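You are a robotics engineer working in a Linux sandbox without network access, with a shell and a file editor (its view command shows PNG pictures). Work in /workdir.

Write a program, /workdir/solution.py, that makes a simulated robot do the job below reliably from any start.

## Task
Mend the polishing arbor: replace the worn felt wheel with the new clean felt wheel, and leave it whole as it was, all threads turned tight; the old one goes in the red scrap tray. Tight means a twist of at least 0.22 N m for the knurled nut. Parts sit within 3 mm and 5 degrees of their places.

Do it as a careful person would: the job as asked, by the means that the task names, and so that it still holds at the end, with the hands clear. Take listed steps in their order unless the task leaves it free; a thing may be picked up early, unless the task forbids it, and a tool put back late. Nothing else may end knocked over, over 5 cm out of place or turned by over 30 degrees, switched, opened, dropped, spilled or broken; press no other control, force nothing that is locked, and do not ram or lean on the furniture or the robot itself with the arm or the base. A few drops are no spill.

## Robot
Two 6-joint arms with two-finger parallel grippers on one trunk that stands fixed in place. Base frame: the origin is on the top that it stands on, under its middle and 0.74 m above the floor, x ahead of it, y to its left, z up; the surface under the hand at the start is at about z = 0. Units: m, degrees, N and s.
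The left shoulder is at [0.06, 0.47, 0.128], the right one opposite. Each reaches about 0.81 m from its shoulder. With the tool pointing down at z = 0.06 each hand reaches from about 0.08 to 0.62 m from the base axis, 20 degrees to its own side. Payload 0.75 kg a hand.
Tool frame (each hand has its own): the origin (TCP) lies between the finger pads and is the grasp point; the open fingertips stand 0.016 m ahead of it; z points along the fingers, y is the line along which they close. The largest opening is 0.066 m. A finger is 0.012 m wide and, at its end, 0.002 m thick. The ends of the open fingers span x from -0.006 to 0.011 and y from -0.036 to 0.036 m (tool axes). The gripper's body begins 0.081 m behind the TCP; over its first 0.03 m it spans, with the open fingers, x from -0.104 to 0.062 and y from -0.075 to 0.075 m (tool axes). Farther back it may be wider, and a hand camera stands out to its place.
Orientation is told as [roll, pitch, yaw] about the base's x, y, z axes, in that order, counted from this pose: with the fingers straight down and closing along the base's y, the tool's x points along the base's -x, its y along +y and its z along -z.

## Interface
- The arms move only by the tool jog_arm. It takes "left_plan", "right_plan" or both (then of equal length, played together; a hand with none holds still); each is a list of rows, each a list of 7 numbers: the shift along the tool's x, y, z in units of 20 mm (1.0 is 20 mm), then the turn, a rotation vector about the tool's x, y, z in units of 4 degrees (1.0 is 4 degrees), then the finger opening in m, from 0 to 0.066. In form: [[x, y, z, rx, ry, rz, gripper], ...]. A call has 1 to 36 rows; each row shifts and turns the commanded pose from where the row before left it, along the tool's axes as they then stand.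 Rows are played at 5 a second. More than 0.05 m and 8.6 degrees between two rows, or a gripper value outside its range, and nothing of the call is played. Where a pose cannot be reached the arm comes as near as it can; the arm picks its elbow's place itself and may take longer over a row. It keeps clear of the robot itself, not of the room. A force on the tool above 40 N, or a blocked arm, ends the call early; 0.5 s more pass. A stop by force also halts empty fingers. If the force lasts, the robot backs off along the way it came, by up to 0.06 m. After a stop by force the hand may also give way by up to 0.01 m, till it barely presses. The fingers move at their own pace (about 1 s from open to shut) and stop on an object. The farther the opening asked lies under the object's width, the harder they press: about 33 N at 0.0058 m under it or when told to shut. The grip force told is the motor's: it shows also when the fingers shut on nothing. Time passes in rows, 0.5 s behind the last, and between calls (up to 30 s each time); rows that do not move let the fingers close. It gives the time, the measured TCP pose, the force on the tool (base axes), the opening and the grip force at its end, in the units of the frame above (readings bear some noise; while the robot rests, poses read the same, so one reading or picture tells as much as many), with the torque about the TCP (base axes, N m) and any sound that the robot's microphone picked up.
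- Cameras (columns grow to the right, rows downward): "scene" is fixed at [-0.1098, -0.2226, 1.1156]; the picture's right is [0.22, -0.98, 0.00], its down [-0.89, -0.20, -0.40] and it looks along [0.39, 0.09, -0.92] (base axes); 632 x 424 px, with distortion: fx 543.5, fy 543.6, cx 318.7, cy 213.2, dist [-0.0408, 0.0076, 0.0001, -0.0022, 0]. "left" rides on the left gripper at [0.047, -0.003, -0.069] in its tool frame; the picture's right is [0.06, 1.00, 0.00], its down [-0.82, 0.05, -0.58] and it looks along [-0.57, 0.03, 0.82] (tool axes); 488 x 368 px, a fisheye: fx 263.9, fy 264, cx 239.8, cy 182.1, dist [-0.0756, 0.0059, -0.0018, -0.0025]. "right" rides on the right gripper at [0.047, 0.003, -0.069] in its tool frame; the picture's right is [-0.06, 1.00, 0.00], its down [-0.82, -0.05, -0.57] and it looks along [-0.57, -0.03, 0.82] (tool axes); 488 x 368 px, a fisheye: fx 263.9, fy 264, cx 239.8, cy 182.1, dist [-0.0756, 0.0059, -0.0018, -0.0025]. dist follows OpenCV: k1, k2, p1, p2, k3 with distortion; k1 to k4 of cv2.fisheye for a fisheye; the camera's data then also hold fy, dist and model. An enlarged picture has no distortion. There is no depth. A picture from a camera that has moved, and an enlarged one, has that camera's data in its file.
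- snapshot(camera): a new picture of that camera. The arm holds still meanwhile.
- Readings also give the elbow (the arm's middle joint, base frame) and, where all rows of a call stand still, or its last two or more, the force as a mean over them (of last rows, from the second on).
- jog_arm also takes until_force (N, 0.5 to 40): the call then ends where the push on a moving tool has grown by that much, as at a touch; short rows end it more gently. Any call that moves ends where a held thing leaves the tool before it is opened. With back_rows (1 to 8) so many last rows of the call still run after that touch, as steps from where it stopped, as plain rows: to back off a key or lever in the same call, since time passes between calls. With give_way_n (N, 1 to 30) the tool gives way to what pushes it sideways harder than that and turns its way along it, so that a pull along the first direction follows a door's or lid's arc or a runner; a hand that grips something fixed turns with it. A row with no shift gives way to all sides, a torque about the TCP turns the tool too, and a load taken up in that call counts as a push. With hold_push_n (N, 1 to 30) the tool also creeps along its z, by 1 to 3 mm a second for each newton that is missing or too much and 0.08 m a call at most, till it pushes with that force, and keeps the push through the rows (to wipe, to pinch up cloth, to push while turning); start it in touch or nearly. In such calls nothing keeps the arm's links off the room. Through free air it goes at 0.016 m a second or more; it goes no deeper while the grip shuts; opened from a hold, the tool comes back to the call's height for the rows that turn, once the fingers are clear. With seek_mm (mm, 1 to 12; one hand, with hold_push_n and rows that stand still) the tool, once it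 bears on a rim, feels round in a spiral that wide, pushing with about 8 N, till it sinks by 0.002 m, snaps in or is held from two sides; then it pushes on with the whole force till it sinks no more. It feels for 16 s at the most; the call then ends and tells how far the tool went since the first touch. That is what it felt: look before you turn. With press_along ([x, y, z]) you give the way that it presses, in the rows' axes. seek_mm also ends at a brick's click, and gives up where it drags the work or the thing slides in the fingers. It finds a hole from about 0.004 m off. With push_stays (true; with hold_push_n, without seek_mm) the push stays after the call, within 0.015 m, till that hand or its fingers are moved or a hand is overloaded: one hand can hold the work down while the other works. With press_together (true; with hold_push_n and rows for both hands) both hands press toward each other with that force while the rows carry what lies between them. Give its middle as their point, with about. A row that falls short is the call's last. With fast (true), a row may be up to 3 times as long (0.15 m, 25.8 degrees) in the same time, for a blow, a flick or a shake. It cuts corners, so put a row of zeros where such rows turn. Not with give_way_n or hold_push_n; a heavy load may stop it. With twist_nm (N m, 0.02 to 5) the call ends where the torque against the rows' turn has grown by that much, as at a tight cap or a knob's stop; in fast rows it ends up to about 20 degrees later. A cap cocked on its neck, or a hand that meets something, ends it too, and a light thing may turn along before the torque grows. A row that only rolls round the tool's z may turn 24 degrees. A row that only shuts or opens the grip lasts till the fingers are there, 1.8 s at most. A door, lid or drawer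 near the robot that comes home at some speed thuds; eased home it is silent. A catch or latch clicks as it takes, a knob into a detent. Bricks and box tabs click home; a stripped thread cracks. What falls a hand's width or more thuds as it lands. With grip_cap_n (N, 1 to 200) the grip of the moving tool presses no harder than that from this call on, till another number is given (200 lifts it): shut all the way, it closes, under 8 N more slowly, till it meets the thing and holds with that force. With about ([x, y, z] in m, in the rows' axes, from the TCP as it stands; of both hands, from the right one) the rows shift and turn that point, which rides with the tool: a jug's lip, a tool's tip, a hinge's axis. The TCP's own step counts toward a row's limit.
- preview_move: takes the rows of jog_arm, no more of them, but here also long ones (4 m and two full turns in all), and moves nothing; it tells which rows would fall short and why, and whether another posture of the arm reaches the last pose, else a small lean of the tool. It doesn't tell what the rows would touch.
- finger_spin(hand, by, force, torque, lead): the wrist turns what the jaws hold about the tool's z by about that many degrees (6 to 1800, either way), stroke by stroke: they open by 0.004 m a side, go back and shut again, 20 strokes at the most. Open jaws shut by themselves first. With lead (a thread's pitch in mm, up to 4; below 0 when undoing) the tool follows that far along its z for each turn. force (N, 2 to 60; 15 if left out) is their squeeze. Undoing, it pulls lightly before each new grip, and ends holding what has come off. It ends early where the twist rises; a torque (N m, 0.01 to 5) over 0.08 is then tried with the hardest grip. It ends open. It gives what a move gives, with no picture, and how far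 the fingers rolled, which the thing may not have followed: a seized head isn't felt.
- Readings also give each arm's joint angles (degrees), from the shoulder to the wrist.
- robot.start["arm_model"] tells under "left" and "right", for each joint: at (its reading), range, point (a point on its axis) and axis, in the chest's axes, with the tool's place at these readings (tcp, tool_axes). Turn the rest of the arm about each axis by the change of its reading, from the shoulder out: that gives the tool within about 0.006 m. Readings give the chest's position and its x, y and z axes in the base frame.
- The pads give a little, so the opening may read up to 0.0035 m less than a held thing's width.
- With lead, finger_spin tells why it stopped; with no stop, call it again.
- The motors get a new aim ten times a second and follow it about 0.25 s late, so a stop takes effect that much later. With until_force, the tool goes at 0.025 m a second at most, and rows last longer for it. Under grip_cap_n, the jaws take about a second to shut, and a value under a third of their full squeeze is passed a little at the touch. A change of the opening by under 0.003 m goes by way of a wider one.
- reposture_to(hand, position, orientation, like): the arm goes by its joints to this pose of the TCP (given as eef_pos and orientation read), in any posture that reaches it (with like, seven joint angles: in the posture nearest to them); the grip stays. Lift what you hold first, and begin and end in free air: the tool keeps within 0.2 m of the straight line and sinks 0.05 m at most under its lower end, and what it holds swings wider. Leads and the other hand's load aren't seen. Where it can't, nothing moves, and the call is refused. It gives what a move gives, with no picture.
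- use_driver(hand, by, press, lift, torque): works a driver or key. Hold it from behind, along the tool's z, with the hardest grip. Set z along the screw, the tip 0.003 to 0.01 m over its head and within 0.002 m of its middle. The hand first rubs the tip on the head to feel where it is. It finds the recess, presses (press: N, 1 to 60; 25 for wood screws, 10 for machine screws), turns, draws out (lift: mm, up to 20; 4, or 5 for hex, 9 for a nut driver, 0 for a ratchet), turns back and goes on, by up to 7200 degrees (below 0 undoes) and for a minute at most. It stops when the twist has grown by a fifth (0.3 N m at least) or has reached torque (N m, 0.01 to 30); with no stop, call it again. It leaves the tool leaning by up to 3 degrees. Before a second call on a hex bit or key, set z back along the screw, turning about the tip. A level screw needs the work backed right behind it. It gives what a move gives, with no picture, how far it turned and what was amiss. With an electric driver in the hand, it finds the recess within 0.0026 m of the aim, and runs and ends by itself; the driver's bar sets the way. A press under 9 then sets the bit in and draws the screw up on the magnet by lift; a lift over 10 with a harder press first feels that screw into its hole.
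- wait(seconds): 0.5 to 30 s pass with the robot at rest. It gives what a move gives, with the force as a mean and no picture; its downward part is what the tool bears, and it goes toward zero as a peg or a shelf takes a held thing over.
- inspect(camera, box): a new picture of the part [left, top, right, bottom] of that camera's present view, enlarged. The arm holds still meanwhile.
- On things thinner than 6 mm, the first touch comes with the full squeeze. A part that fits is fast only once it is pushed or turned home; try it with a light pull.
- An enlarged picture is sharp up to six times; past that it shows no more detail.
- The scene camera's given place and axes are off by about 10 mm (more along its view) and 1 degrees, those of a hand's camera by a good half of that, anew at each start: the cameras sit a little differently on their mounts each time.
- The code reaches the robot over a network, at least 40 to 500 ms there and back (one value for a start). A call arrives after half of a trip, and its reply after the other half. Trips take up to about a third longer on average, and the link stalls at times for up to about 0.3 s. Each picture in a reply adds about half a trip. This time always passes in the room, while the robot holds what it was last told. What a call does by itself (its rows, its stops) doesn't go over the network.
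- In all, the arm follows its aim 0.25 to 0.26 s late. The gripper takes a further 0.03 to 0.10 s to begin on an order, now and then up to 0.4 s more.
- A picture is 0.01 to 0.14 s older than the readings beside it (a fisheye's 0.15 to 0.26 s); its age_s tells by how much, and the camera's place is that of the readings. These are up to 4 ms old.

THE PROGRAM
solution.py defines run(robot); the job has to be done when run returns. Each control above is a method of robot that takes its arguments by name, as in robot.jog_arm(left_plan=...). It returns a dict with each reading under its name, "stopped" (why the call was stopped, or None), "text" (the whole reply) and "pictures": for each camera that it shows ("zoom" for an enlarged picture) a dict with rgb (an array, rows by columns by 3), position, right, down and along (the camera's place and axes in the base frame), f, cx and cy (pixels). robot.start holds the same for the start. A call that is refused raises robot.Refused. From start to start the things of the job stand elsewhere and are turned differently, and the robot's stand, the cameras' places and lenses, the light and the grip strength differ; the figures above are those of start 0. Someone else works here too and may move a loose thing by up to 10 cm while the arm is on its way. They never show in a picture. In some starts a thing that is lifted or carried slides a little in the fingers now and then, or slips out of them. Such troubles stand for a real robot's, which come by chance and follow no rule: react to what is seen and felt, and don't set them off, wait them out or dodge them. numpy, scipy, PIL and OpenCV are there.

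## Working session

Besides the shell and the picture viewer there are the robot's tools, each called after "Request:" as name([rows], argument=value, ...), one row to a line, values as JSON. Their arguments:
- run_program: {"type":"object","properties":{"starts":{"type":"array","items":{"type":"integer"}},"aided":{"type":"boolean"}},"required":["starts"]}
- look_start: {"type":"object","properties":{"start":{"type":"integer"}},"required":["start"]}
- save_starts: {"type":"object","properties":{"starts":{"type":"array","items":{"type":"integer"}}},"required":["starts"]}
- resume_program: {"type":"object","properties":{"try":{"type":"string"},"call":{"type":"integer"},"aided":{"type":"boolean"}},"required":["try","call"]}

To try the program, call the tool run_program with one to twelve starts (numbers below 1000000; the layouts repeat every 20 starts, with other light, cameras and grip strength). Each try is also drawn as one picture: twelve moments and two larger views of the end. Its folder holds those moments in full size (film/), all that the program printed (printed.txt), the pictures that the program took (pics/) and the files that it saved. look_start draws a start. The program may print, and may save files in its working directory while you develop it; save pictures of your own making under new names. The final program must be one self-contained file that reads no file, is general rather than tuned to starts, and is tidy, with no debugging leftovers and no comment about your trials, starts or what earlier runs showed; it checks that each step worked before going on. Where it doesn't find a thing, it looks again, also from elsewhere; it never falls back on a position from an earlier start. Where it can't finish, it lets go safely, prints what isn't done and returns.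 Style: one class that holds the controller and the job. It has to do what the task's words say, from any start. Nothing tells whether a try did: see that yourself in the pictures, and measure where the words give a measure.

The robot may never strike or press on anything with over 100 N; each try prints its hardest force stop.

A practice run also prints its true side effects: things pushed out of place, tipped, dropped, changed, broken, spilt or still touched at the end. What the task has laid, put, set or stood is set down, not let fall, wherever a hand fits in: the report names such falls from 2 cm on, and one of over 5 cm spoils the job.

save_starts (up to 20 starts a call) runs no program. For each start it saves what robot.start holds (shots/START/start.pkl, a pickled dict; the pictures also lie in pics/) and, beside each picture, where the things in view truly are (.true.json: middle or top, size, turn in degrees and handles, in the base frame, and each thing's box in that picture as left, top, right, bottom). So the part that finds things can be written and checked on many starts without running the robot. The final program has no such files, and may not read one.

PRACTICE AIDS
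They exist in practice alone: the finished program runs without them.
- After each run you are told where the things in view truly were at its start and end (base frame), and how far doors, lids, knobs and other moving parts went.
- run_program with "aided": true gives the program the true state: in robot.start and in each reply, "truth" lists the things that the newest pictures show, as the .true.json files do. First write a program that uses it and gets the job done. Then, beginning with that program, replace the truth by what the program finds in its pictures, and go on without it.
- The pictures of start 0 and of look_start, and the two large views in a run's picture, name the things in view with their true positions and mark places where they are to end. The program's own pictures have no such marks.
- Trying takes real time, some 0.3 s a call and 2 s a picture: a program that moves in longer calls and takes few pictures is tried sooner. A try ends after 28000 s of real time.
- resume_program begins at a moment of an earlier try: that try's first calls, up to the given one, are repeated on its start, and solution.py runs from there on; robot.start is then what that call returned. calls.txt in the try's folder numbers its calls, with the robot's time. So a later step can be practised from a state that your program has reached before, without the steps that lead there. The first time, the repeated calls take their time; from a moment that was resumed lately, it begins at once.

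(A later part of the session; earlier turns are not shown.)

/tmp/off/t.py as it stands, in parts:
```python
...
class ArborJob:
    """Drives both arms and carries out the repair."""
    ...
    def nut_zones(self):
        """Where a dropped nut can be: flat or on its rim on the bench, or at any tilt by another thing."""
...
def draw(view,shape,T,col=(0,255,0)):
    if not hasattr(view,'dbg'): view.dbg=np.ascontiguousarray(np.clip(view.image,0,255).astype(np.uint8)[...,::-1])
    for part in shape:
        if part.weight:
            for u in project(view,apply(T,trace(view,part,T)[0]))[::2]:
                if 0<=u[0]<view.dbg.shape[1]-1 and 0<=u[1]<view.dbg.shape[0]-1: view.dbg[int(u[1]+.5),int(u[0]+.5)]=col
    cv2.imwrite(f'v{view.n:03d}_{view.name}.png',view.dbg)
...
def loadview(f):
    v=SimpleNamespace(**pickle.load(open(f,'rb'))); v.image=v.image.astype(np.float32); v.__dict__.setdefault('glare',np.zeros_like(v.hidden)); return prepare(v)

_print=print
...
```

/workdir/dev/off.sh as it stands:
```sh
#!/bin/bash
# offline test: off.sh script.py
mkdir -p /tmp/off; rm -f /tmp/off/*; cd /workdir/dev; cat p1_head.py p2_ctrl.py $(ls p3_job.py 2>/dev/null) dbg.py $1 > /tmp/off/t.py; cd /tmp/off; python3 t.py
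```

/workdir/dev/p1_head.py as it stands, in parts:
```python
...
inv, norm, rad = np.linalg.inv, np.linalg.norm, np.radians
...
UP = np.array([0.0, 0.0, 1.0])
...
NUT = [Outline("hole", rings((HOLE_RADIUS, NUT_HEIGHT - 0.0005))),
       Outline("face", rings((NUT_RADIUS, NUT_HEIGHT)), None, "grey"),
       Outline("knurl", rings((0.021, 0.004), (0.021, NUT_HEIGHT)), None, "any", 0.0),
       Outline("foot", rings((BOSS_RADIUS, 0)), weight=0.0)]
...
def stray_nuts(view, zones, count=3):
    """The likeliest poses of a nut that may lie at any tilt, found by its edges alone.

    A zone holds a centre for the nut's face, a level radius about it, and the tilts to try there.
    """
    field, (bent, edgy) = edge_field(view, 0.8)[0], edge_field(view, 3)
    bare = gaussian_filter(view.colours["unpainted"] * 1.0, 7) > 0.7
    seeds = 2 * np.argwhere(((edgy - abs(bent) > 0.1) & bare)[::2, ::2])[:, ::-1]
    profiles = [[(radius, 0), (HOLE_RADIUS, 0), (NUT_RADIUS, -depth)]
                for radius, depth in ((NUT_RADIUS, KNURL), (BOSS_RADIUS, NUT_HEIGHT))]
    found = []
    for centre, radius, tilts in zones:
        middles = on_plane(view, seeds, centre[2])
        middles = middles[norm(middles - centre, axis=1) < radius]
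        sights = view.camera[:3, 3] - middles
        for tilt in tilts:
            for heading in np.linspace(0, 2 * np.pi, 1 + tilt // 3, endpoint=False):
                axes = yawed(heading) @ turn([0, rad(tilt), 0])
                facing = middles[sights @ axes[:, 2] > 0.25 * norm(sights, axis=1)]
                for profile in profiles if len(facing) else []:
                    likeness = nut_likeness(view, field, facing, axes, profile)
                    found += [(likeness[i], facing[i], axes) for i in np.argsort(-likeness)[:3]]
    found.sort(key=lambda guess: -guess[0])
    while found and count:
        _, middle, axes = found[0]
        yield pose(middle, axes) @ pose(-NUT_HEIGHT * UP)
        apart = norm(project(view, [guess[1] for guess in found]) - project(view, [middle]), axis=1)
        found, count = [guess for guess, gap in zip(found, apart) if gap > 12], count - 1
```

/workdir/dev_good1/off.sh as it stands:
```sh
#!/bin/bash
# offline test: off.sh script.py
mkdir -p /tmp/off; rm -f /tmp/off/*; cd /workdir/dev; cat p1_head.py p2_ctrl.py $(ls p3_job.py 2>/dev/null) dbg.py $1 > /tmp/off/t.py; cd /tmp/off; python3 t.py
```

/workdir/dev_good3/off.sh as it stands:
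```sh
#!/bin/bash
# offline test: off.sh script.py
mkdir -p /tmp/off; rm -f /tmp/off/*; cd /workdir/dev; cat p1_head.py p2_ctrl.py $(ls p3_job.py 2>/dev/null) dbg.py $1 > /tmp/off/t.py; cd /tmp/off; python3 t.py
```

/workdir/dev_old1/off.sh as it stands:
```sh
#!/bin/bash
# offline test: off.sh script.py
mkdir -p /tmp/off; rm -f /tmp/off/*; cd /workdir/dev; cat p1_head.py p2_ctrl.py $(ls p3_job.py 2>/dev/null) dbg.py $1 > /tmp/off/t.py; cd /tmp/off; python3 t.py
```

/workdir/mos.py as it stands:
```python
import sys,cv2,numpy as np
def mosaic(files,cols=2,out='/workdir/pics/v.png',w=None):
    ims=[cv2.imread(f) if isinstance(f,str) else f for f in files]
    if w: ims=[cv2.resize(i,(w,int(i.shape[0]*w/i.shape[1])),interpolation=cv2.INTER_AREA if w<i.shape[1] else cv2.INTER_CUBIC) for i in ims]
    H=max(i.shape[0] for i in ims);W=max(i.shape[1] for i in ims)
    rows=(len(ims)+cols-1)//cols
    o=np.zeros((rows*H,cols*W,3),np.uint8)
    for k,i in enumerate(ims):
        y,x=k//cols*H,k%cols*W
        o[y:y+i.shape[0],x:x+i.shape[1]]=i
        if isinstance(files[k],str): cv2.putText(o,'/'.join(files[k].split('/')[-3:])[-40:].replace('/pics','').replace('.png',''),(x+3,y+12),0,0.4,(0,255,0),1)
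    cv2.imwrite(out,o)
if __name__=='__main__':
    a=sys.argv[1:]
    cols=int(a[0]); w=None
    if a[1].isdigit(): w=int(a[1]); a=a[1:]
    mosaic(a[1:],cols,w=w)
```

```bash
cd /workdir; sed -n 341,660p dev/p3_job.py
```

```text
        raise Trouble("there is no room on the bench")

    # ------------------------------------------------------------ the nut

    def nut_hand(self):
        return min(HANDS, key=lambda hand: self.bearing(hand, self.places["arbor"][:3, 3])[1])

    def rise(self):
        """How far over its seat the nut is on the stud."""
        return self.stack["nut"] - NUT_SEAT

    def over_nut(self, hand, roll, T=None):
        """The upright tool's pose for holding the nut at T, with the wrist at this roll."""
        position = (self.places["nut"] if T is None else T)[:3, 3]
        return pose(position + UP * (THINGS["nut"].floor + TIP), yawed(roll) @ self.facing(hand, position))

    def grip_nut(self, hand, roll):
        """Open, wind the wrist to this roll, and grip the nut on the stud."""
        self.arms[hand].held = None
        self.grip(hand, 0.055)
        self.roll(hand, roll - self.wrist_roll(hand))
        self.observe(hand, "nut")
        if "nut" not in self.stack:
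            raise Setback("the nut has come off the stud")
        self.settle(hand, self.over_nut(hand, self.wrist_roll(hand)), 0.0008)
        self.take_hold(hand, "nut")

    def turn_nut(self, hand, way, lift=0.0, **options):
        """One stroke up (1) or down (-1) the thread.  Returns why it stopped early, if it did."""
        travel = np.clip(way * LEAD, -max(self.rise(), 0), LEAD)
        stopped = self.roll(hand, way * STROKE, travel + lift, **options)
        self.note("nut", raised(self.places["nut"], 0 if stopped else travel))
        return stopped

    def lifts_off(self, hand):
        """Try the nut with a light pull."""
        here = self.tool(hand)
        for height in (0.008, 0.012, 0.016):
            self.move(hand, raised(here, height), free=False)
            if self.push(hand) < -13:
                break
            if (self.tool(hand) - here)[2, 3] > 0.005:
                self.note("nut", None)
                return True
        self.move(hand, here, free=False)
        return False

    def unscrew_nut(self, hand):
        self.approach(hand, "arbor", lambda: self.over_nut(hand, 0), (0.03, 0))
        for _ in range(14):
            self.grip_nut(hand, -STROKE / 2)
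            ending = self.rise() + LEAD > THREAD - 0.002
            self.turn_nut(hand, 1, 0.004 * ending)
            if ending and self.lifts_off(hand):
                self.move(hand, raised(self.tool(hand), 0.025), 0.05)
                self.roll(hand, -self.wrist_roll(hand))
                return
        raise Trouble("the nut does not come off")

    def turn_over(self, hand):
        """Right the upturned nut in two leans of the hand, standing it on its rim between them."""
        def astray():
            return norm(self.places["nut"][:3, 3] - spot) > 0.04

        def grasp():
            if astray() or askew(self.places["nut"]):
                raise Setback("the nut does not lie as it was put")
            return self.grasp_pose("nut", tool_axes(np.pi, rad(-36)))

        def leant(angle):
            axes = tool_axes(np.pi, rad(angle))
            return pose(middle - axes @ PAD, axes)

        # The leaning hand needs the open bench between the shoulder and the trunk.
        spot = self.arms[hand].points[1] * [0, 0.45, 0]
        if astray():
            self.move_aside("nut", [hand], [spot])
        self.approach(hand, "nut", grasp, (0.05, 0.02, 0))
        middle = self.places["nut"][:3, 3] + NUT_RADIUS * UP
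        for start in (grasp(), leant(0)):
            self.settle(hand, start)
            self.take_hold(hand, "nut")
            self.move(hand, raised(start, 0.015), 0.035, free=False)
            self.move(hand, raised(leant(50), 0.01))
            self.lower(hand, leant(50), 7)
            self.let_go(hand)
        self.move(hand, raised(leant(0), 0.04))
        self.locate(hand)

    def start_nut(self, hand):
        """Bring the nut to the stud and turn it until the thread holds it."""
        arm, top = self.arms[hand], raised(self.places["arbor"], NUT_SEAT + THREAD)
        self.pick(hand, "nut", lambda: self.facing(hand, self.places["nut"][:3, 3]))
        if self.upturned:
            raise Setback("the nut is upside down")
        self.approach(hand, "arbor", lambda: self.over_nut(hand, 0, top), (0.035,))
        for _ in range(3):
            self.roll(hand, STROKE / 2 - self.wrist_roll(hand))
            goal = self.over_nut(hand, STROKE / 2, top)
            self.approach(hand, "arbor", lambda: goal, (0.015,))
            if not self.check_hold(hand) or norm(arm.held[:2, 3]) > 0.003 or tilt_of(DOWN @ arm.held[:3, :3]) > rad(2.5):
                raise Setback("the nut does not sit square in the fingers")
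            goal[:3, 3] += (top - goal @ arm.held)[:3, 3]
            self.settle(hand, raised(goal, 0.006), 0.0004)
            self.lower(hand, goal, 12)
            self.note("nut", top)
            self.turn_nut(hand, -1, step=rad(8), twist_nm=0.15)
            self.move(hand, self.tool(hand), free=False)
            if not self.lifts_off(hand):
                return
            self.move(hand, raised(goal, 0.015), 0.05)
        raise Setback("the thread does not take")

    def tighten_nut(self, hand):
        drags = []
        for _ in range(14):
            self.grip_nut(hand, STROKE / 2)
            if not self.turn_nut(hand, -1, step=rad(8), twist_nm=0.15):
                drags.append(self.twist(hand))
                continue
            self.observe(hand, "nut")
            if self.rise() > 0.0025:
                self.release(hand)
                self.unscrew_nut(hand)
                raise Setback("the nut binds before it is home")
            drag = np.median(drags) if len(drags) > 2 else 0.08
            for _ in range(12):
                self.roll(hand, rad(-1.5))
                twist = self.twist(hand) - drag
                if twist > TIGHT:
                    break
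            if twist > 0.8 * TIGHT:
                self.release(hand)
                return
        raise Trouble("the nut does not get tight")

    # ------------------------------------------------------------ the job

    def survey(self):
        """Calibrate the hand cameras and find the arbor, the clean wheel and the tray."""
        for hand in HANDS:
            self.park(hand)
        for hand in HANDS:
            lookouts = [position for name, position in LOOKOUTS if name == hand]
            while not self.calibrate(hand):
                if not lookouts:
                    raise Trouble(f"the {hand} camera does not show its fingers")
                self.travel(hand, pose(lookouts.pop(), tool_axes(0)))
        for name in ("arbor", "clean wheel", "tray"):
            self.search(name)
        self.bench = self.look("scene")

        # A hand knows better than the scene camera where the work is as a whole.
        over = self.places["arbor"][:3, 3] + 0.15 * UP
        hand, axes = self.posture(over, lambda _, axes: [pose(over, axes)])
        self.approach(hand, "arbor", lambda: pose(over, axes), (0.07,))
        shift = pose(-self.arms[hand].error[:3] * [1, 1, 0])
        self.arms[hand].error[:2] = 0
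        self.scene = self.bench.camera = shift @ self.scene
        self.places = {name: shift @ T for name, T in self.places.items()}
        self.places |= {name: raised(self.places["arbor"], height) for name, height in self.stack.items()}

    def remove_nut(self):
        """Leave the nut flat on the open bench, where its hand can take it from straight above."""
        hand = self.nut_hand()
        if "nut" in self.stack:
            self.unscrew_nut(hand)
            self.put_aside(hand)
        for _ in range(4):
            T = self.places["nut"]
            above = self.grasp_pose("nut", self.facing(hand, T[:3, 3]))
            if (T[2, 3] < 0.007 and not askew(T) and norm((T - self.places["tray"])[:2, 3]) > 0.1
                    and self.suits(hand, above) and self.room("nut", above) >= ROOM):
                return
            try:
                self.move_aside("nut", [hand])
            except OutOfReach:
                self.move_aside("nut", [OTHER[hand]])
        raise Setback("the nut does not lie in the open")

    def scrap_worn_wheel(self):
        name = "worn wheel"

        def poses(hand, axes):
            tray = self.places["tray"][:3, 3]
            return [self.grasp_pose(name, axes),
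                    self.grasp_pose(name, self.facing(hand, tray, tilt_of(axes @ DOWN)), pose(tray))]

        def in_tray():
            T = self.placing_pose(hand, self.places["tray"][:3, 3] * [1, 1, 0])
            if not self.suits(hand, T, 0.02):
                raise Setback("the tray has to be reached another way")
            return T

        hand, axes = self.posture(self.places[name][:3, 3], poses)
        if self.seat is None:
            above = self.grasp_pose(name, axes)
            self.approach(hand, "arbor", lambda: above, (0.07, 0.03))
            if not self.observe(hand, name):
                raise Setback("the worn wheel's pin holes do not show")
            self.seat = pose(self.places["arbor"][:3, 3] + FLANGE_TOP * UP, levelled(self.places[name])[:3, :3])
        self.pick(hand, name, lambda: axes)
        self.check_hold(hand)
        self.approach(hand, "tray", in_tray, (0.06,))
        self.set_down(hand, self.places["tray"][:3, 3] * [1, 1, 0] + 0.004 * UP)
        T = inv(levelled(self.places["tray"])) @ self.places[name]
        if abs(T[:2, 3]).max() > 0.036 or T[2, 3] > 0.018 or askew(T):
            raise Setback("the worn wheel does not lie in the tray")

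    def wheel_axes(self, hand, axes):
        """How to hold the clean wheel so that its holes meet the pins once the tool is in these axes."""
        wheel = self.places["clean wheel"]
        heading, yaw = self.bearing(hand, wheel[:3, 3])[0], yaw_of(axes @ DOWN)
        wanted = yaw + yaw_of(wheel[:3, :3] @ self.seat[:3, :3].T)
        return yawed(heading + wrap(wanted - heading, np.pi) - yaw) @ axes

    def slide_on(self, hand, seat):
        """Lower the wheel down the spindle; ease it where it binds, and turn it to find the pins."""
        arm, goal, height = self.arms[hand], seat, 0.061
        wiggles = list(rad([2.5, -2.5, 5, -5, 7.5, -7.5]))
        self.settle(hand, raised(goal, height) @ inv(arm.held), 0.0004)
        for _ in range(14):
            self.lower(hand, goal @ inv(arm.held), 13)
            self.check_hold(hand)
            before, height = height, (self.tool(hand) @ arm.held - seat)[2, 3]
            if height < 0.003:
                return
            if height < PIN_HEIGHT + 0.003 and before - height < 0.002:
                if not wiggles:
                    break
                goal = seat @ pose(axes=yawed(wiggles.pop(0)))
            self.move(hand, raised(goal, height + 0.003) @ inv(arm.held), free=False)
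        raise Setback("the clean wheel does not go down on the flange")

    def mount_clean_wheel(self):
        name = "clean wheel"
        if self.places[name][2, 3] > 0.03:
            self.move_aside(name)
        hand, axes = self.posture(self.seat[:3, 3], lambda hand, axes: [
            self.grasp_pose(name, axes, self.seat), self.grasp_pose(name, self.wheel_axes(hand, axes))])
        arm, planned = self.arms[hand], self.grasp_pose(name, axes, self.seat)

        # The wheel will hide the spindle, so the hand's error there is taken beforehand.
        self.approach(hand, "arbor", lambda: planned, (0.075, 0.06))
        self.pick(hand, name, lambda: self.wheel_axes(hand, axes))
        self.check_hold(hand)
        self.travel(hand, raised(planned, 0.075))
        if not self.check_hold(hand):
            raise Setback("the clean wheel cannot be made out in the fingers")
        seat = min((self.seat @ pose(axes=yawed(angle)) for angle in (0, np.pi)),
                   key=lambda T: norm(difference(T @ inv(arm.held), planned)))
        self.slide_on(hand, seat)
        self.note(name, self.tool(hand) @ arm.held)
        self.release(hand)
        if self.stack.get(name) != FLANGE_TOP:
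            raise Setback("the clean wheel does not lie on the flange")

    def fit_nut(self):
        hand = self.nut_hand()
        if "nut" in self.stack and self.rise() < THREAD - 0.002:
            self.approach(hand, "arbor", lambda: self.over_nut(hand, 0), (0.03, 0))
        else:
            self.remove_nut()
            if self.upturned:
                self.turn_over(hand)
                self.remove_nut()
            self.start_nut(hand)
        self.tighten_nut(hand)
        if "nut" not in self.stack or self.rise() > 0.0025:
            raise Setback("the nut is not home")

    def recover(self):
        """Empty the hands after a setback, and find out where what they handled is now."""
        for hand, arm in self.arms.items():
            if arm.held is not None and arm.load not in self.places:
                self.put_aside(hand)
            elif arm.load:
                self.release(hand)

    def attempt(self, step, tries=10):
        for count in range(tries):
            try:
                if count:
                    self.recover()
                return step()
            except Setback as setback:
                print(f"Setback: {setback}.")
        raise Trouble("there were too many setbacks")

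    def run(self):
        steps = {"find the parts": self.survey,
                 "take off the nut": self.remove_nut,
                 "put the worn wheel in the tray": self.scrap_worn_wheel,
                 "mount the clean wheel": self.mount_clean_wheel,
                 "put on the nut and tighten it": self.fit_nut}
        try:
            for name in list(steps):
                self.attempt(steps[name])
                del steps[name]
            print("Done: the clean wheel is on, its nut is tight, and the worn wheel is in the tray.")
        except (Trouble, self.robot.Refused) as trouble:
            print(f"Stopped: {trouble}. Not done: {'; '.join(steps)}.")
        for ending in (self.recover, lambda: self.park("left"), lambda: self.park("right")):
            try:
                self.attempt(ending, 2)
            except (Trouble, self.robot.Refused) as trouble:
                print(f"The hands could not be cleared: {trouble}.")
```

```bash
cd /workdir; cat dev/dbg.py; echo ------; cat dev/e10.py; echo ------; cat dev/t45.py; echo -----; cat dev/flip.py dev/e13.py dev/e14.py
```

```text
import pickle, os, sys, types
_m=types.ModuleType('arb'); sys.modules['arb']=_m
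for _c in (Thing,Outline): _c.__module__='arb'; setattr(_m,_c.__name__,_c)
np.set_printoptions(precision=4,suppress=True,linewidth=170)
_LOG=[]
def log(*a):
    with open('log.txt','a') as f: _print(*a,file=f)
def say(*a): log(*a); print(*a)
_fit=fit; _N=[0]; _LAST={}
def draw(view,shape,T,col=(0,255,0)):
    if not hasattr(view,'dbg'): view.dbg=np.ascontiguousarray(np.clip(view.image,0,255).astype(np.uint8)[...,::-1])
    for part in shape:
        if part.weight:
            for u in project(view,apply(T,trace(view,part,T)[0]))[::2]:
                if 0<=u[0]<view.dbg.shape[1]-1 and 0<=u[1]<view.dbg.shape[0]-1: view.dbg[int(u[1]+.5),int(u[0]+.5)]=col
    cv2.imwrite(f'v{view.n:03d}_{view.name}.png',view.dbg)
def fit(view,shape,guess,*a,**k):
    r=_fit(view,shape,guess,*a,**k)
    with open('fits.pkl','ab') as f: pickle.dump((view.n,[p._replace(points=p.points.astype(np.float32)) for p in shape],guess,a,k,r.pose,r.score),f)
    draw(view,shape,r.pose,(0,255,0) if r.score>.6 else (0,0,255))
    log(f'   fit v{view.n}',f'{r.score:.2f}',' '.join(f'{k}:{v:.2f}' for k,v in r.scores.items() if v),'fill %.2f'%r.fill,'moved',fmt(difference(r.pose,guess)))
    return r
def fmt(d): return 'mm %5.1f %5.1f %5.1f deg %5.1f %5.1f %5.1f'%(*(d[:3]*1e3),*np.degrees(d[3:]))
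class Spy:
    def __init__(s,r): s._r=r; s.start=r.start; s.Refused=r.Refused; s.n=0; s.job=None
    def __getattr__(s,k):
        f=getattr(s._r,k)
        def g(**a):
            r=f(**a); s.n+=1
            if k not in ('inspect','wait'):
                h=a.get('hand') or ('left' if 'left_plan' in a else 'right')
                o={x:y for x,y in a.items() if 'plan' not in x and x!='hand'}
                extra=[l for l in r['text'].split('\n') if not l.startswith(('time','left_','right_','chest','left joints','right joints','truth'))and not(l.startswith('stops so far'))]
                if h+'_eef_pos' in r and (s.job is None or extra or o or len(a.get(h+'_plan',[]))!=1): log(f"#{s.n} {r['time']:.0f}s {k[:6]} {h[0]} {len(a.get(h+'_plan',[]))}",o or '',np.array(r[h+'_eef_pos'])*1e3,r[h+'_orientation'],'F',r[h+'_contact_force'],'M',r[h+'_wrist_torque'][2],'g',r[h+'_finger_gap'],r[h+'_grip_force'],' | '.join(extra))
            return r
        return g
class Dev(ArborJob):
    def __init__(s,robot,state=None):
        spy=Spy(robot)
        if state:
            d=pickle.load(open(state,'rb')); spy.n=d.pop('_n'); s.upturned=False; s.__dict__.update(d); s.robot=spy
            if 'gains' in d: s.woods={k:WOOD/v for k,v in d['gains'].items()}
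            if not hasattr(s.bench,'glare'): s.bench.glare=np.zeros_like(s.bench.hidden)
            if 'left_eef_pos' in robot.start:
                old=s.now;s.now=robot.start
                for h in HANDS:
                    if norm(np.array(old[h+'_eef_pos'])-s.now[h+'_eef_pos'])>0.001 or abs(old[h+'_orientation'][2]-s.now[h+'_orientation'][2])>1: s.resync(h)
        else: super().__init__(spy)
        spy.job=s
    def resync(self, hand):
        J = self.forward(hand, self.joints(hand))[1]
        self.arms[hand].command = nudged(self.reading(hand), J @ self.arms[hand].sag)
    def note(s,name,T):
        super().note(name,T)
        if T is not None: log('NOTE',name,(T[:3,3]*1e3).round(1),'tilt %.1f yaw %.1f'%(np.degrees(tilt_of(T)),np.degrees(yaw_of(T[:3,:3]))),'stack' if name in s.stack else '','UPTURNED' if name=='nut' and s.upturned else '')
    def recover(s):
        log('RECOVER'); s.save('recover%d'%s.robot.n); super().recover()
    def attempt(s,step,*a):
        log('STEP',step.__name__); super().attempt(step,*a); a or s.save(step.__name__)
    def save(s,tag):
        d={k:v for k,v in s.__dict__.items() if k!='robot'}; d['now']={k:v for k,v in s.now.items() if k!='pictures'}; d['_n']=s.robot.n
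        pickle.dump(d,open(f'state_{tag}.pkl','wb')); log('== saved',tag,'at call',s.robot.n)
    def look(s,name,*a,**k):
        b=s.reading(name) if name in HANDS and not s.at_rest else None
        v=super().look(name,*a,**k); v.n=s.robot.n
        if b is not None: log('CREEP',fmt(difference(s.reading(name),b)))
        d=dict(v.__dict__); d['image']=v.image.astype(np.float16); d.pop('colours');d.pop('patches')
        if name in HANDS: d['tool']=s.tool(name); d['gap']=s.gap(name)
        pickle.dump(d,open(f'v{v.n:03d}.pkl','wb')); draw(v,[],None)
        return v
    def check_hold(s,h):
        old=s.arms[h].held; r=super().check_hold(h); log('HOLD',r,s.arms[h].load,fmt(difference(s.arms[h].held,old)),'pos',(s.arms[h].held[:3,3]*1e3).round(1)); return r
    def lower(s,h,goal,*a,**k):
        s._low=[]; 
        try: r=super().lower(h,goal,*a,**k)
        finally: log('LOWER',s.arms[h].load,' '.join('%.1f/%.0f'%((z-goal[2,3])*1e3,f) for z,f in s._low[-24:])); s._low=None
        return r
    def move(s,h,*a,**k):
        r=super().move(h,*a,**k)
        if getattr(s,'_low',None) is not None: s._low.append((s.tool(h)[2,3],s.now[h+'_contact_force'][2]))
        return r
    def twist(s,h):
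        t=super().twist(h); log('TWIST %.2f roll %.0f'%(t,np.degrees(s.wrist_roll(h)))); return t
    def lifts_off(s,h):
        z=s.tool(h)[2,3]; s._low=[]; r=super().lifts_off(h); log('PULL',r,' '.join('%.1f/%.0f'%((a-z)*1e3,f) for a,f in s._low)); s._low=None; return r

def loadview(f):
    v=SimpleNamespace(**pickle.load(open(f,'rb'))); v.image=v.image.astype(np.float32); v.__dict__.setdefault('glare',np.zeros_like(v.hidden)); return prepare(v)

_print=print
def print(*a): log(*a); _print(*a)
def say(*a): print(*a)
------
def run(robot):
    Dev(robot).run()
------
import time
D='/workdir/runs/'
X=(1,0,0); F=np.array([-0.6,-0.8,0])*0.5+UP*0.866
CASES=[('031_start124',n,(-0.006,0.2,0.021),X) for n in (293,297,301,305,309)]+[('031_start124',n,(0.066,0.141,0.021),X) for n in (375,379,383,387,391)]+\
 [('030_start124',n,(-0.012,0.2,0.021),X) for n in (292,300)]+[('027_start130',n,(-0.018,-0.211,0.021),X) for n in (299,309)]+\
 [('038_start205',n,(0.178,-0.062,0.117),F) for n in (108,121,137,142,178)]+[('038_start125',305,(0.11,-0.214,0.009),UP)]
import glob
for run,n,true,ax in CASES:
    s=ArborJob.__new__(ArborJob); s.__dict__.update(pickle.load(open(sorted(glob.glob(f'{D}{run}/state_[re]*.pkl'))[-1] if run[:3]!='038' else glob.glob(f'{D}{run}/state_recover{102 if "205" in run else 299}.pkl')[0],'rb')))
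    v=loadview(f'{D}{run}/v{n:03d}.pkl'); t=time.time(); out=list(stray_nuts(v,s.nut_zones())); t=time.time()-t
    _print(run[:3],n,'t %.1f'%t,' | '.join('d %3.0f tilt %2.0f err %2.0f'%(norm(apply(T,UP*.009)-true)*1e3,np.degrees(tilt_of(T)),np.degrees(np.arccos(min(1,abs(T[:3,2]@ax))))) for T in out))
# placing lean check
s.arms['left'].load='nut'
for lean in (0,20,40):
    s.arms['left'].held=inv(pose((0,0,.02),tool_axes(0.3,rad(lean)))); _print(lean,np.degrees(s.placing_lean('left')),(s.placing_pose('left',np.array([.1,.2,0]))@s.arms['left'].held)[:3,2:].T)
-----
class Flip(Dev):
    shots=False
    def take_hold(s,hand,name):
        if s.shots and abs(s.tool(hand)[2,2])>0.99 and s.tool(hand)[2,3]>0.026 and s.tool(hand)[2,3]<0.05:
            here=s.tool(hand)
            for h,yaw in ((0.04,0),(0.08,0),(0.08,60),(0.08,120),(0.08,180)):
                sign=1 if hand=='left' else -1
                s.move(hand,pose(here[:3,3]+h*UP,yawed(sign*rad(yaw))@here[:3,:3])); v=s.look(hand); v2=s.look(hand,apply(here,rings((0.035,-0.01),(0.035,0.03))))
                log('RIM',v.n,v2.n,here[:3,3])
            s.move(hand,raised(here,0.08)); s.move(hand,raised(here,0.02)); s.settle(hand,here)
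        super().take_hold(hand,name)
def run(robot):
    s=Flip(robot,'/workdir/runs/025_start124/state_mount_clean_wheel.pkl')
    s.shots=True
    def go(): s.turn_over(s.nut_hand()); print('upturned',s.upturned,s.places['nut'][:3,3])
    try:
        s.attempt(go); s.save('flipped'); s.attempt(s.fit_nut)
    except (Setback,Trouble) as e: print('EXC',e)
    s.save('end')
class Flip(Dev):
    shots=False
    def take_hold(s,hand,name):
        if s.shots and abs(s.tool(hand)[2,2])>0.99 and s.tool(hand)[2,3]>0.026 and s.tool(hand)[2,3]<0.05:
            here=s.tool(hand)
            for h,yaw in ((0.04,0),(0.08,0),(0.08,60),(0.08,120),(0.08,180)):
                sign=1 if hand=='left' else -1
                s.move(hand,pose(here[:3,3]+h*UP,yawed(sign*rad(yaw))@here[:3,:3])); v=s.look(hand); v2=s.look(hand,apply(here,rings((0.035,-0.01),(0.035,0.03))))
                log('RIM',v.n,v2.n,here[:3,3])
            s.move(hand,raised(here,0.08)); s.move(hand,raised(here,0.02)); s.settle(hand,here)
        super().take_hold(hand,name)
def run(robot):
    s=Flip(robot,'/workdir/runs/025_start124/state_mount_clean_wheel.pkl')
    s.shots=True
    def go(): s.turn_over(s.nut_hand()); print('upturned',s.upturned,s.places['nut'][:3,3])
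    try:
        s.attempt(go); s.save('flipped'); s.attempt(s.fit_nut)
    except (Setback,Trouble) as e: print('EXC',e)
    s.save('end')
```

```bash
cd /workdir; bash dev/off.sh t45.py; cat dev/t44.py | head -80
```

```text
031 293 t 1.4 d 364 tilt  0 err 90 | d   8 tilt 90 err  0 | d 378 tilt 90 err 70
031 297 t 1.5 d 331 tilt 90 err 70 | d 447 tilt 90 err 70 | d 462 tilt  0 err 90
031 301 t 1.1 d  26 tilt  0 err 90 | d 523 tilt 90 err 52 | d 176 tilt 90 err 58
031 305 t 2.5 d 405 tilt  0 err 90 | d 428 tilt 15 err 83 | d 467 tilt 30 err 71
031 309 t 1.9 d  10 tilt 90 err  6 | d  21 tilt  0 err 90 | d 306 tilt  0 err 90
031 375 t 1.5 d 366 tilt 90 err 70 | d   6 tilt 90 err  0 | d 282 tilt 90 err 70
031 379 t 1.7 d 343 tilt 90 err 70 | d 494 tilt 90 err 70 | d 477 tilt  0 err 90
031 383 t 1.8 d 283 tilt 45 err 60 | d 532 tilt 90 err 64 | d  21 tilt  0 err 90
031 387 t 3.2 d 304 tilt 30 err 71 | d 355 tilt  0 err 90 | d 378 tilt 45 err 49
031 391 t 2.1 d   7 tilt 90 err  6 | d 231 tilt 15 err 75 | d 328 tilt  0 err 90
030 292 t 1.5 d   1 tilt 90 err  0 | d 361 tilt 90 err 70 | d 364 tilt 90 err 70
030 300 t 1.6 d   3 tilt 90 err  0 | d 489 tilt 90 err 70 | d 316 tilt 90 err 70
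027 299 t 2.0 d   2 tilt 90 err  0 | d 305 tilt 90 err 81 | d 296 tilt 90 err 58
027 309 t 2.1 d 464 tilt 90 err 81 | d 477 tilt 90 err 87 | d 338 tilt 90 err 58
038 108 t 14.8 d   4 tilt 45 err 16 | d 545 tilt 90 err 66 | d 672 tilt 90 err 70
038 121 t 13.3 d  26 tilt 30 err  2 | d 754 tilt 90 err 61 | d 252 tilt 65 err 50
038 137 t 9.0 d 279 tilt 90 err 60 | d  28 tilt 45 err 16 | d 133 tilt 90 err 75
038 142 t 12.6 d   2 tilt 30 err  2 | d 255 tilt 90 err 70 | d 258 tilt 90 err 70
038 178 t 14.6 d   2 tilt 30 err  2 | d 254 tilt 90 err 70 | d 263 tilt 90 err 70
038 305 t 7.8 d   4 tilt  0 err  0 | d  47 tilt 90 err 90 | d  78 tilt 90 err 90
0 3.1805546814635168e-15 [[-0.   0.   1. ]
 [ 0.1  0.2  0. ]]
20 19.999999999999993 [[ 0.  -0.   1. ]
 [ 0.1  0.2  0. ]]
40 39.99999999999999 [[0.  0.  1. ]
 [0.1 0.2 0. ]]
import time
D='/workdir/runs/'
X=(1,0,0); F=np.array([-0.6,-0.8,0])*0.5+UP*0.866
CASES=[('031_start124',n,(-0.006,0.2,0.021),X) for n in (293,297,301,305,309)]+[('031_start124',n,(0.066,0.141,0.021),X) for n in (375,379,383,387,391)]+\
 [('030_start124',n,(-0.012,0.2,0.021),X) for n in (292,300)]+[('027_start130',n,(-0.018,-0.211,0.021),X) for n in (299,309)]+\
 [('038_start205',n,(0.178,-0.062,0.117),F) for n in (108,121,137,142,178)]+[('038_start125',305,(0.11,-0.214,0.009),UP)]
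TILTS=[turn(rad(t)*np.array([np.cos(a),np.sin(a),0])) for t,k in ((0,1),(15,6),(30,12),(45,16),(65,18),(90,30)) for a in np.linspace(0,2*np.pi,k,endpoint=False)]
def nut_guesses(view,heights=(0.02,0.05,0.125),sig=0.8,c=12.):
    across,down=(cv2.Sobel(view.image,cv2.CV_32F,*d,scale=1/8) for d in ((1,0),(0,1)))
    z=((across+1j*down)**2).sum(axis=2)
    z=z/(abs(z)+c)*~view.hidden
    blur=lambda z,s: cv2.GaussianBlur(z.real,(0,0),s)+1j*cv2.GaussianBlur(z.imag,(0,0),s)
    field=blur(z,sig)
    busy=cv2.GaussianBlur(abs(z),(0,0),3)-abs(blur(z,3))
    blue=cv2.blur((view.colours['blue']|view.colours['teal']|view.colours['red']).astype(np.float32),(25,25))
    seeds=np.argwhere(((busy>0.1)&(blue<0.3))[::2,::2])[:,::-1]*2
    rays=np.c_[(seeds-view.centre)/view.f,np.ones(len(seeds))]@view.camera[:3,:3].T
    eye=view.camera[:3,3]; out=[]
    H,W=z.shape
    for h in heights:
        P=eye+rays*((h-eye[2])/np.minimum(rays[:,2:],-1e-3))
        P=P[(P[:,0]>-0.15)&(P[:,0]<0.42)&(abs(P[:,1])<0.55)]
        Pc=apply(inv(view.camera),P).astype(np.float32)
        for R in TILTS:
            keep=((eye-P)@R[:,2])/norm(eye-P,axis=1)>0.25
            if not keep.any(): continue
            for kind,prof in enumerate((((0.0208,0),(0.00635,0),(0.021,-KNURL)),((0.0163,0),(0.00635,0),(0.021,-NUT_HEIGHT)))):
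                pts=(rings(*prof,count=20)@R.T@view.camera[:3,:3]).astype(np.float32)
                p=Pc[keep,None]+pts
                u=((p[...,0]+1j*p[...,1])/p[...,2]*view.f+complex(*view.centre)).reshape(len(p),3,20)
                t=np.roll(u,1,axis=2)-np.roll(u,-1,axis=2)
                f=field[np.clip(u.imag+.5,0,H-1).astype(int),np.clip(u.real+.5,0,W-1).astype(int)]
                s=-(f*np.conj(t)/t).real
                side=(rings((1,0),count=20)@R.T)@(eye-P[keep]).T>0
                s=np.c_[s[:,0].mean(axis=1),s[:,1].mean(axis=1),(s[:,2]*side.T).sum(axis=1)/10]
                s=s@[1,0.6,0.8]+0.6*s.min(axis=1)
                for i in np.argsort(-s)[:3]: out.append((s[i],pose(P[keep][i],R)@pose(-UP*NUT_HEIGHT),kind))
    out.sort(key=lambda x:-x[0]); return out,len(seeds)
for run,n,true,ax in CASES:
    v=loadview(f'{D}{run}/v{n:03d}.pkl'); t=time.time(); out,ns=nut_guesses(v); t=time.time()-t
    tp=project(v,np.array([true]))[0]; size=0.021*v.f/apply(inv(v.camera),true)[2]
    dist=[norm(project(v,apply(T,[[0,0,.009]]))[0]-tp)/size for _,T,_ in out]
    good=next((i for i,d in enumerate(dist) if d<1.2),None); bad=next((i for i,d in enumerate(dist) if d>1.5),None)
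    T=out[good][1]
    _print(run[:3],n,'t %.1f'%t,'good',good,'%.2f'%out[good][0],out[good][2],'tilt %.0f'%np.degrees(tilt_of(T)),'axis err %.0f'%np.degrees(np.arccos(abs(T[:3,2]@ax))),(T[:3,3]*1e3).round(),'bad',bad,bad is not None and ('%.2f'%out[bad][0],(out[bad][1][:3,3]*1e3).round()))
```

```bash
cd /workdir; cat > dev/t46.py <<'EOF'
import time,glob
D='/workdir/runs/'
X=(1,0,0); F=np.array([-0.6,-0.8,0])*0.5+UP*0.866
CASES=[('031_start124',n,(-0.006,0.2,0.021),X) for n in (297,301,305)]+[('031_start124',n,(0.066,0.141,0.021),X) for n in (379,383,387)]+\
 [('027_start130',n,(-0.018,-0.211,0.021),X) for n in (309,)]+\
 [('038_start205',n,(0.178,-0.062,0.117),F) for n in (108,137)]
for run,n,true,ax in CASES:
    s=ArborJob.__new__(ArborJob); s.__dict__.update(pickle.load(open(sorted(glob.glob(f'{D}{run}/state_[re]*.pkl'))[-1] if run[:3]!='038' else glob.glob(f'{D}{run}/state_recover{102 if "205" in run else 299}.pkl')[0],'rb')))
    v=loadview(f'{D}{run}/v{n:03d}.pkl'); t=time.time(); out=list(stray_nuts(v,s.nut_zones())); t=time.time()-t
    for T,c in zip(out,((0,255,0),(0,255,255),(0,0,255))): draw(v,NUT,T,c)
    _print(n,v.image.shape,[ (T[:3,3]*1e3).round() for T in out])
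EOF
bash dev/off.sh t46.py; python3 mos.py 3 600 /tmp/off/v*.png
```

```text
297 (488, 488, 3) [array([-340.,  200.,   20.]), array([-455.,  228.,   20.]), array([-467.,  180.,    3.])]
301 (488, 488, 3) [array([ 18., 201.,   3.]), array([-316., -224.,   20.]), array([-25.,  17.,  20.])]
305 (488, 488, 3) [array([338., -13.,  33.]), array([305., -94.,   6.]), array([356., -96.,   8.])]
379 (488, 488, 3) [array([-280.,  152.,   20.]), array([-430.,  160.,   20.]), array([-411.,  124.,    3.])]
383 (488, 488, 3) [array([274., -51.,  13.]), array([-288., -261.,   20.]), array([ 85., 141.,   3.])]
387 (488, 488, 3) [array([299., -54.,  35.]), array([369., -44.,   3.]), array([ 173., -222.,   36.])]
309 (488, 488, 3) [array([-476., -123.,   20.]), array([-443.,   15.,   20.]), array([-349., -132.,   20.])]
108 (488, 488, 3) [array([186., -55., 111.]), array([-317.,  154.,   20.]), array([-481.,   48.,   20.])]
137 (488, 488, 3) [array([267., 194.,  20.]), array([190., -68.,  86.]), array([277., -74.,  20.])]
```

View /workdir/pics/v.png

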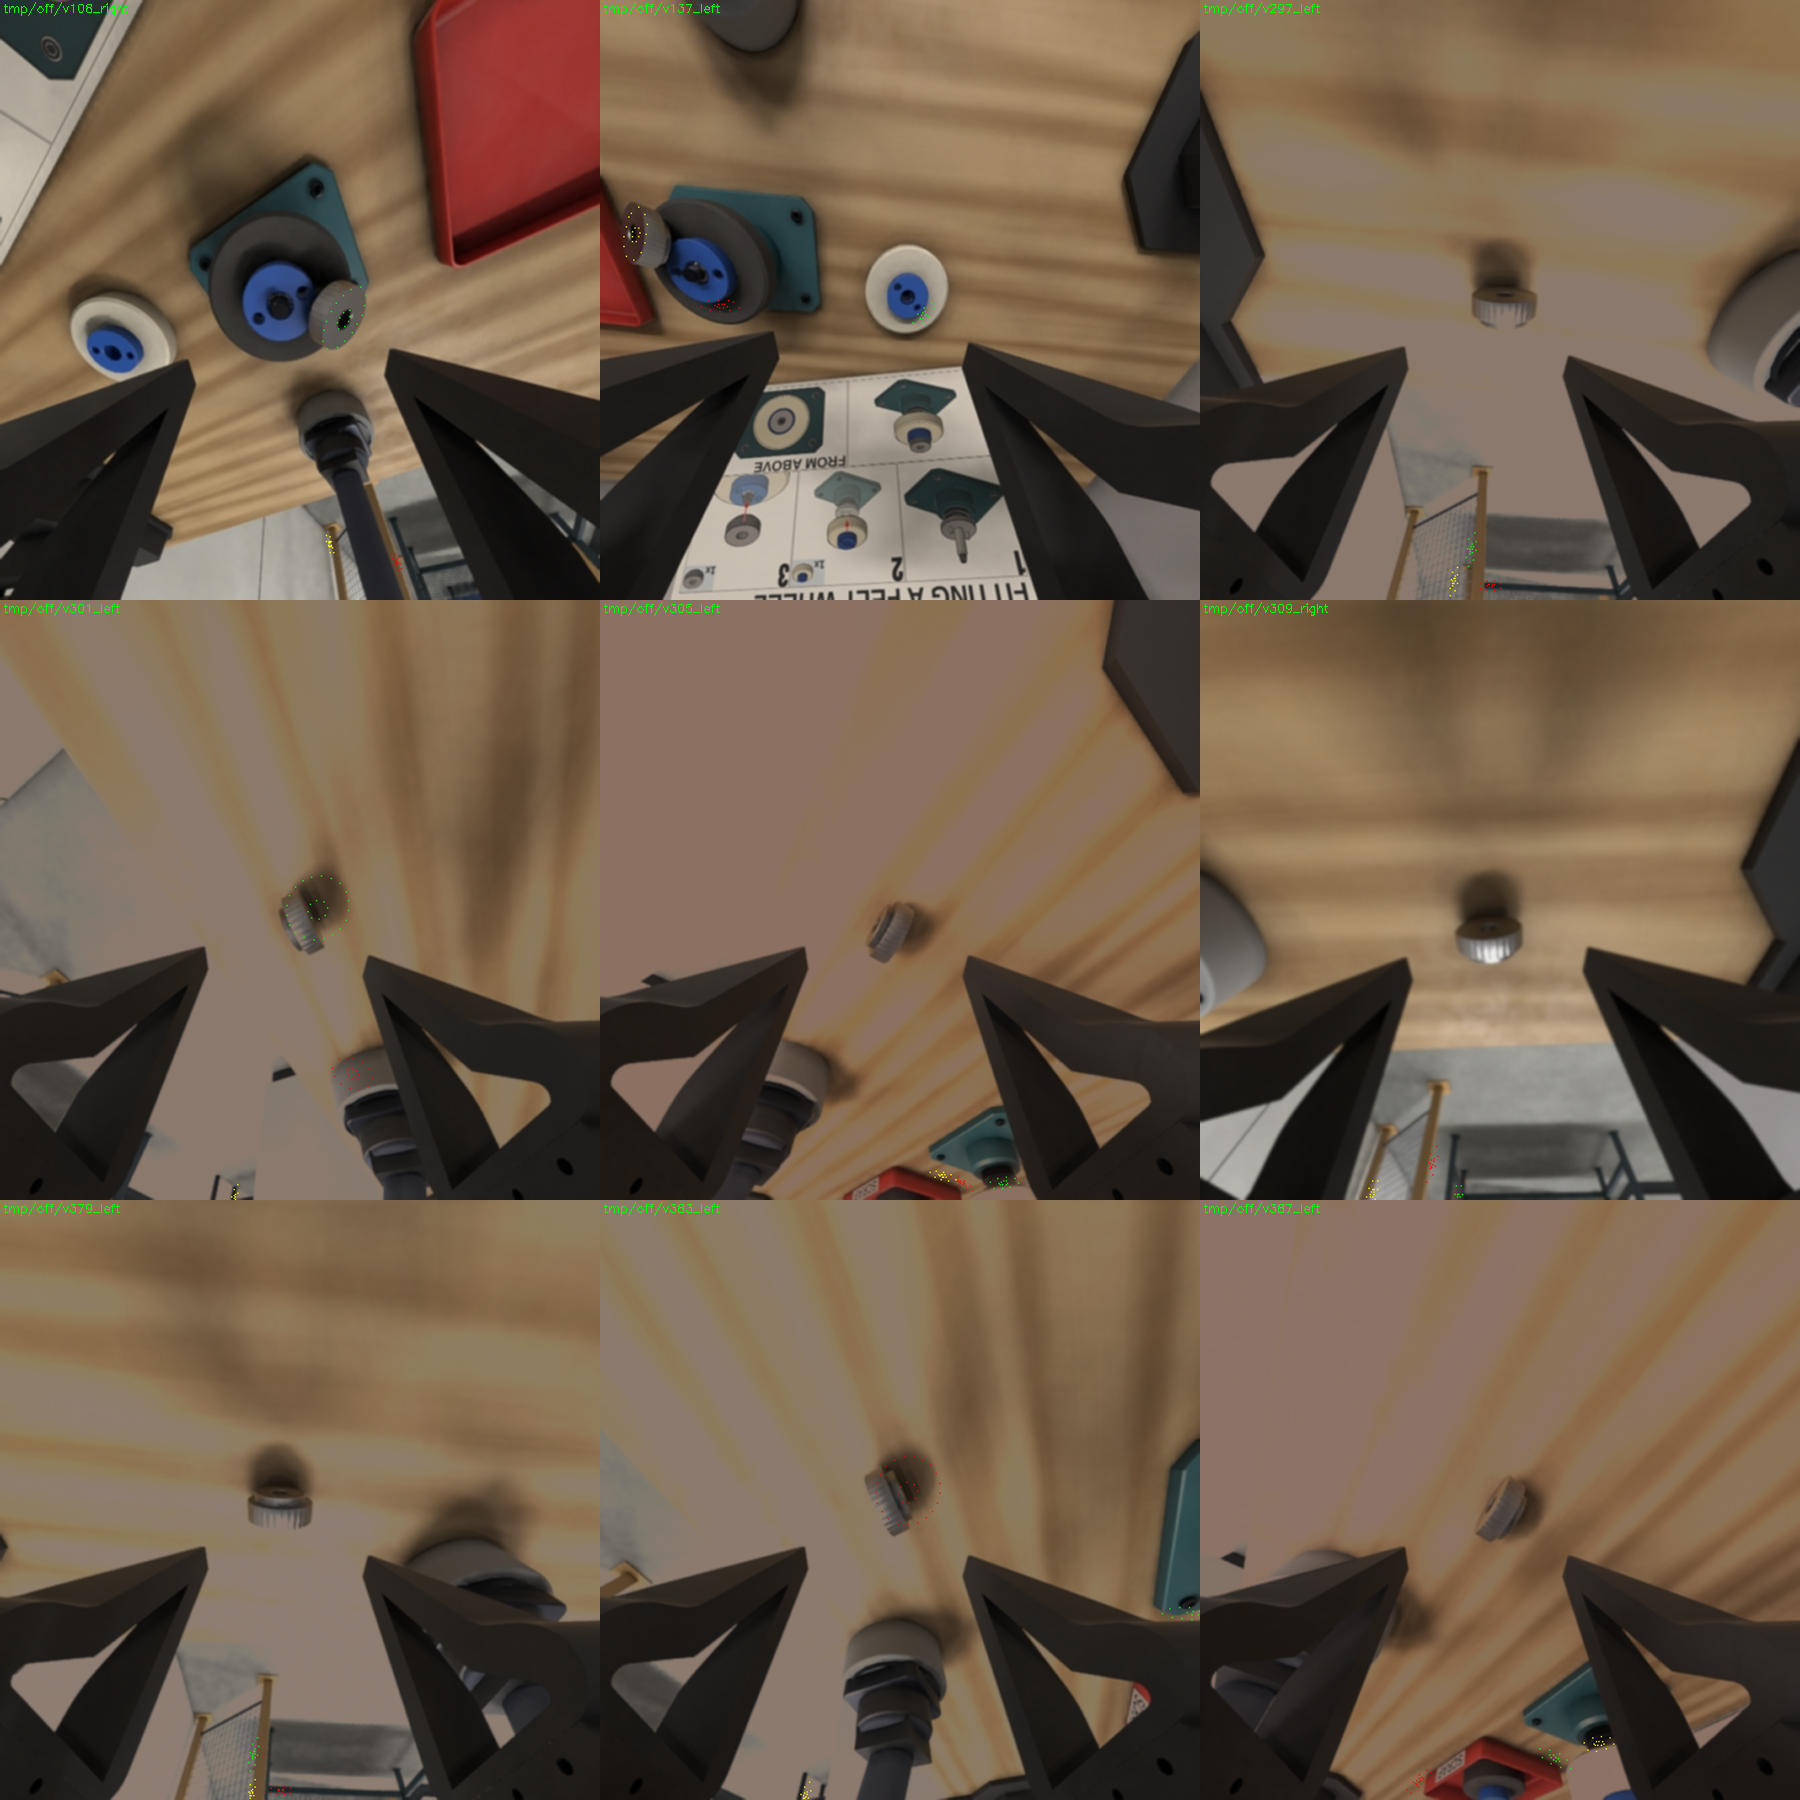

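```bash
cd /workdir; python3 - <<'EOF'
p='dev/p1_head.py'; s=open(p).read()
s=s.replace("facing = middles[sights @ axes[:, 2] > 0.25 * norm(sights, axis=1)]",
"facing = middles[sights @ axes[:, 2] > np.maximum(0.25 * distances, 1.6 * distances ** 2)]")
s=s.replace("        sights = view.camera[:3, 3] - middles\n","        sights = view.camera[:3, 3] - middles\n        distances = norm(sights, axis=1)\n")
open(p,'w').write(s)
EOF
bash dev/off.sh t45.py
```

```text
031 293 t 0.9 d   8 tilt 90 err  0 | d  10 tilt  0 err 90 | d 232 tilt 90 err 46
031 297 t 0.8 d  11 tilt  0 err 90 | d  29 tilt  0 err 90 | d 490 tilt 90 err 23
031 301 t 0.5 d  26 tilt  0 err 90 | d 484 tilt 90 err 35 | d 176 tilt 90 err 58
031 305 t 1.1 d  23 tilt  0 err 90 | d 186 tilt 90 err 64 | d  19 tilt 90 err 29
031 309 t 1.0 d  16 tilt 90 err  6 | d  21 tilt  0 err 90 | d 308 tilt 90 err  6
031 375 t 1.1 d   6 tilt 90 err  0 | d 262 tilt 90 err 46 | d   2 tilt 90 err 12
031 379 t 0.9 d  22 tilt  0 err 90 | d  15 tilt  0 err 90 | d 450 tilt 90 err 23
031 383 t 1.1 d  21 tilt  0 err 90 | d 488 tilt 90 err 35 | d 140 tilt 90 err 52
031 387 t 1.6 d 331 tilt 30 err 86 | d  21 tilt  0 err 90 | d 432 tilt 65 err 83
031 391 t 1.4 d   9 tilt 90 err  6 | d  14 tilt  0 err 90 | d 312 tilt 65 err 30
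030 292 t 1.0 d   1 tilt 90 err  0 | d 216 tilt 90 err 46 | d 357 tilt 90 err 46
030 300 t 0.9 d  12 tilt  0 err 90 | d   9 tilt  0 err 90 | d 169 tilt 90 err 23
027 299 t 1.5 d   2 tilt 90 err  0 | d 270 tilt 90 err 70 | d 220 tilt 90 err 70
027 309 t 1.3 d   1 tilt 90 err  0 | d  20 tilt  0 err 90 | d 365 tilt 90 err 23
038 108 t 10.4 d   4 tilt 45 err 16 | d 148 tilt 15 err 27 | d  22 tilt 65 err 87
038 121 t 8.5 d  26 tilt 30 err  2 | d 104 tilt 65 err 71 | d   8 tilt 65 err 87
038 137 t 6.4 d 171 tilt 15 err 38 | d   2 tilt 30 err 55 | d 121 tilt 45 err 64
038 142 t 7.9 d   2 tilt 30 err  2 | d 124 tilt 15 err 24 | d  14 tilt 45 err 71
038 178 t 8.1 d   2 tilt 30 err  2 | d 104 tilt 15 err 24 | d 194 tilt 30 err 43
038 305 t 5.3 d   4 tilt  0 err  0 | d  56 tilt 45 err 45 | d 253 tilt 90 err 90
0 3.1805546814635168e-15 [[-0.   0.   1. ]
 [ 0.1  0.2  0. ]]
20 19.999999999999993 [[ 0.  -0.   1. ]
 [ 0.1  0.2  0. ]]
40 39.99999999999999 [[0.  0.  1. ]
 [0.1 0.2 0. ]]
```

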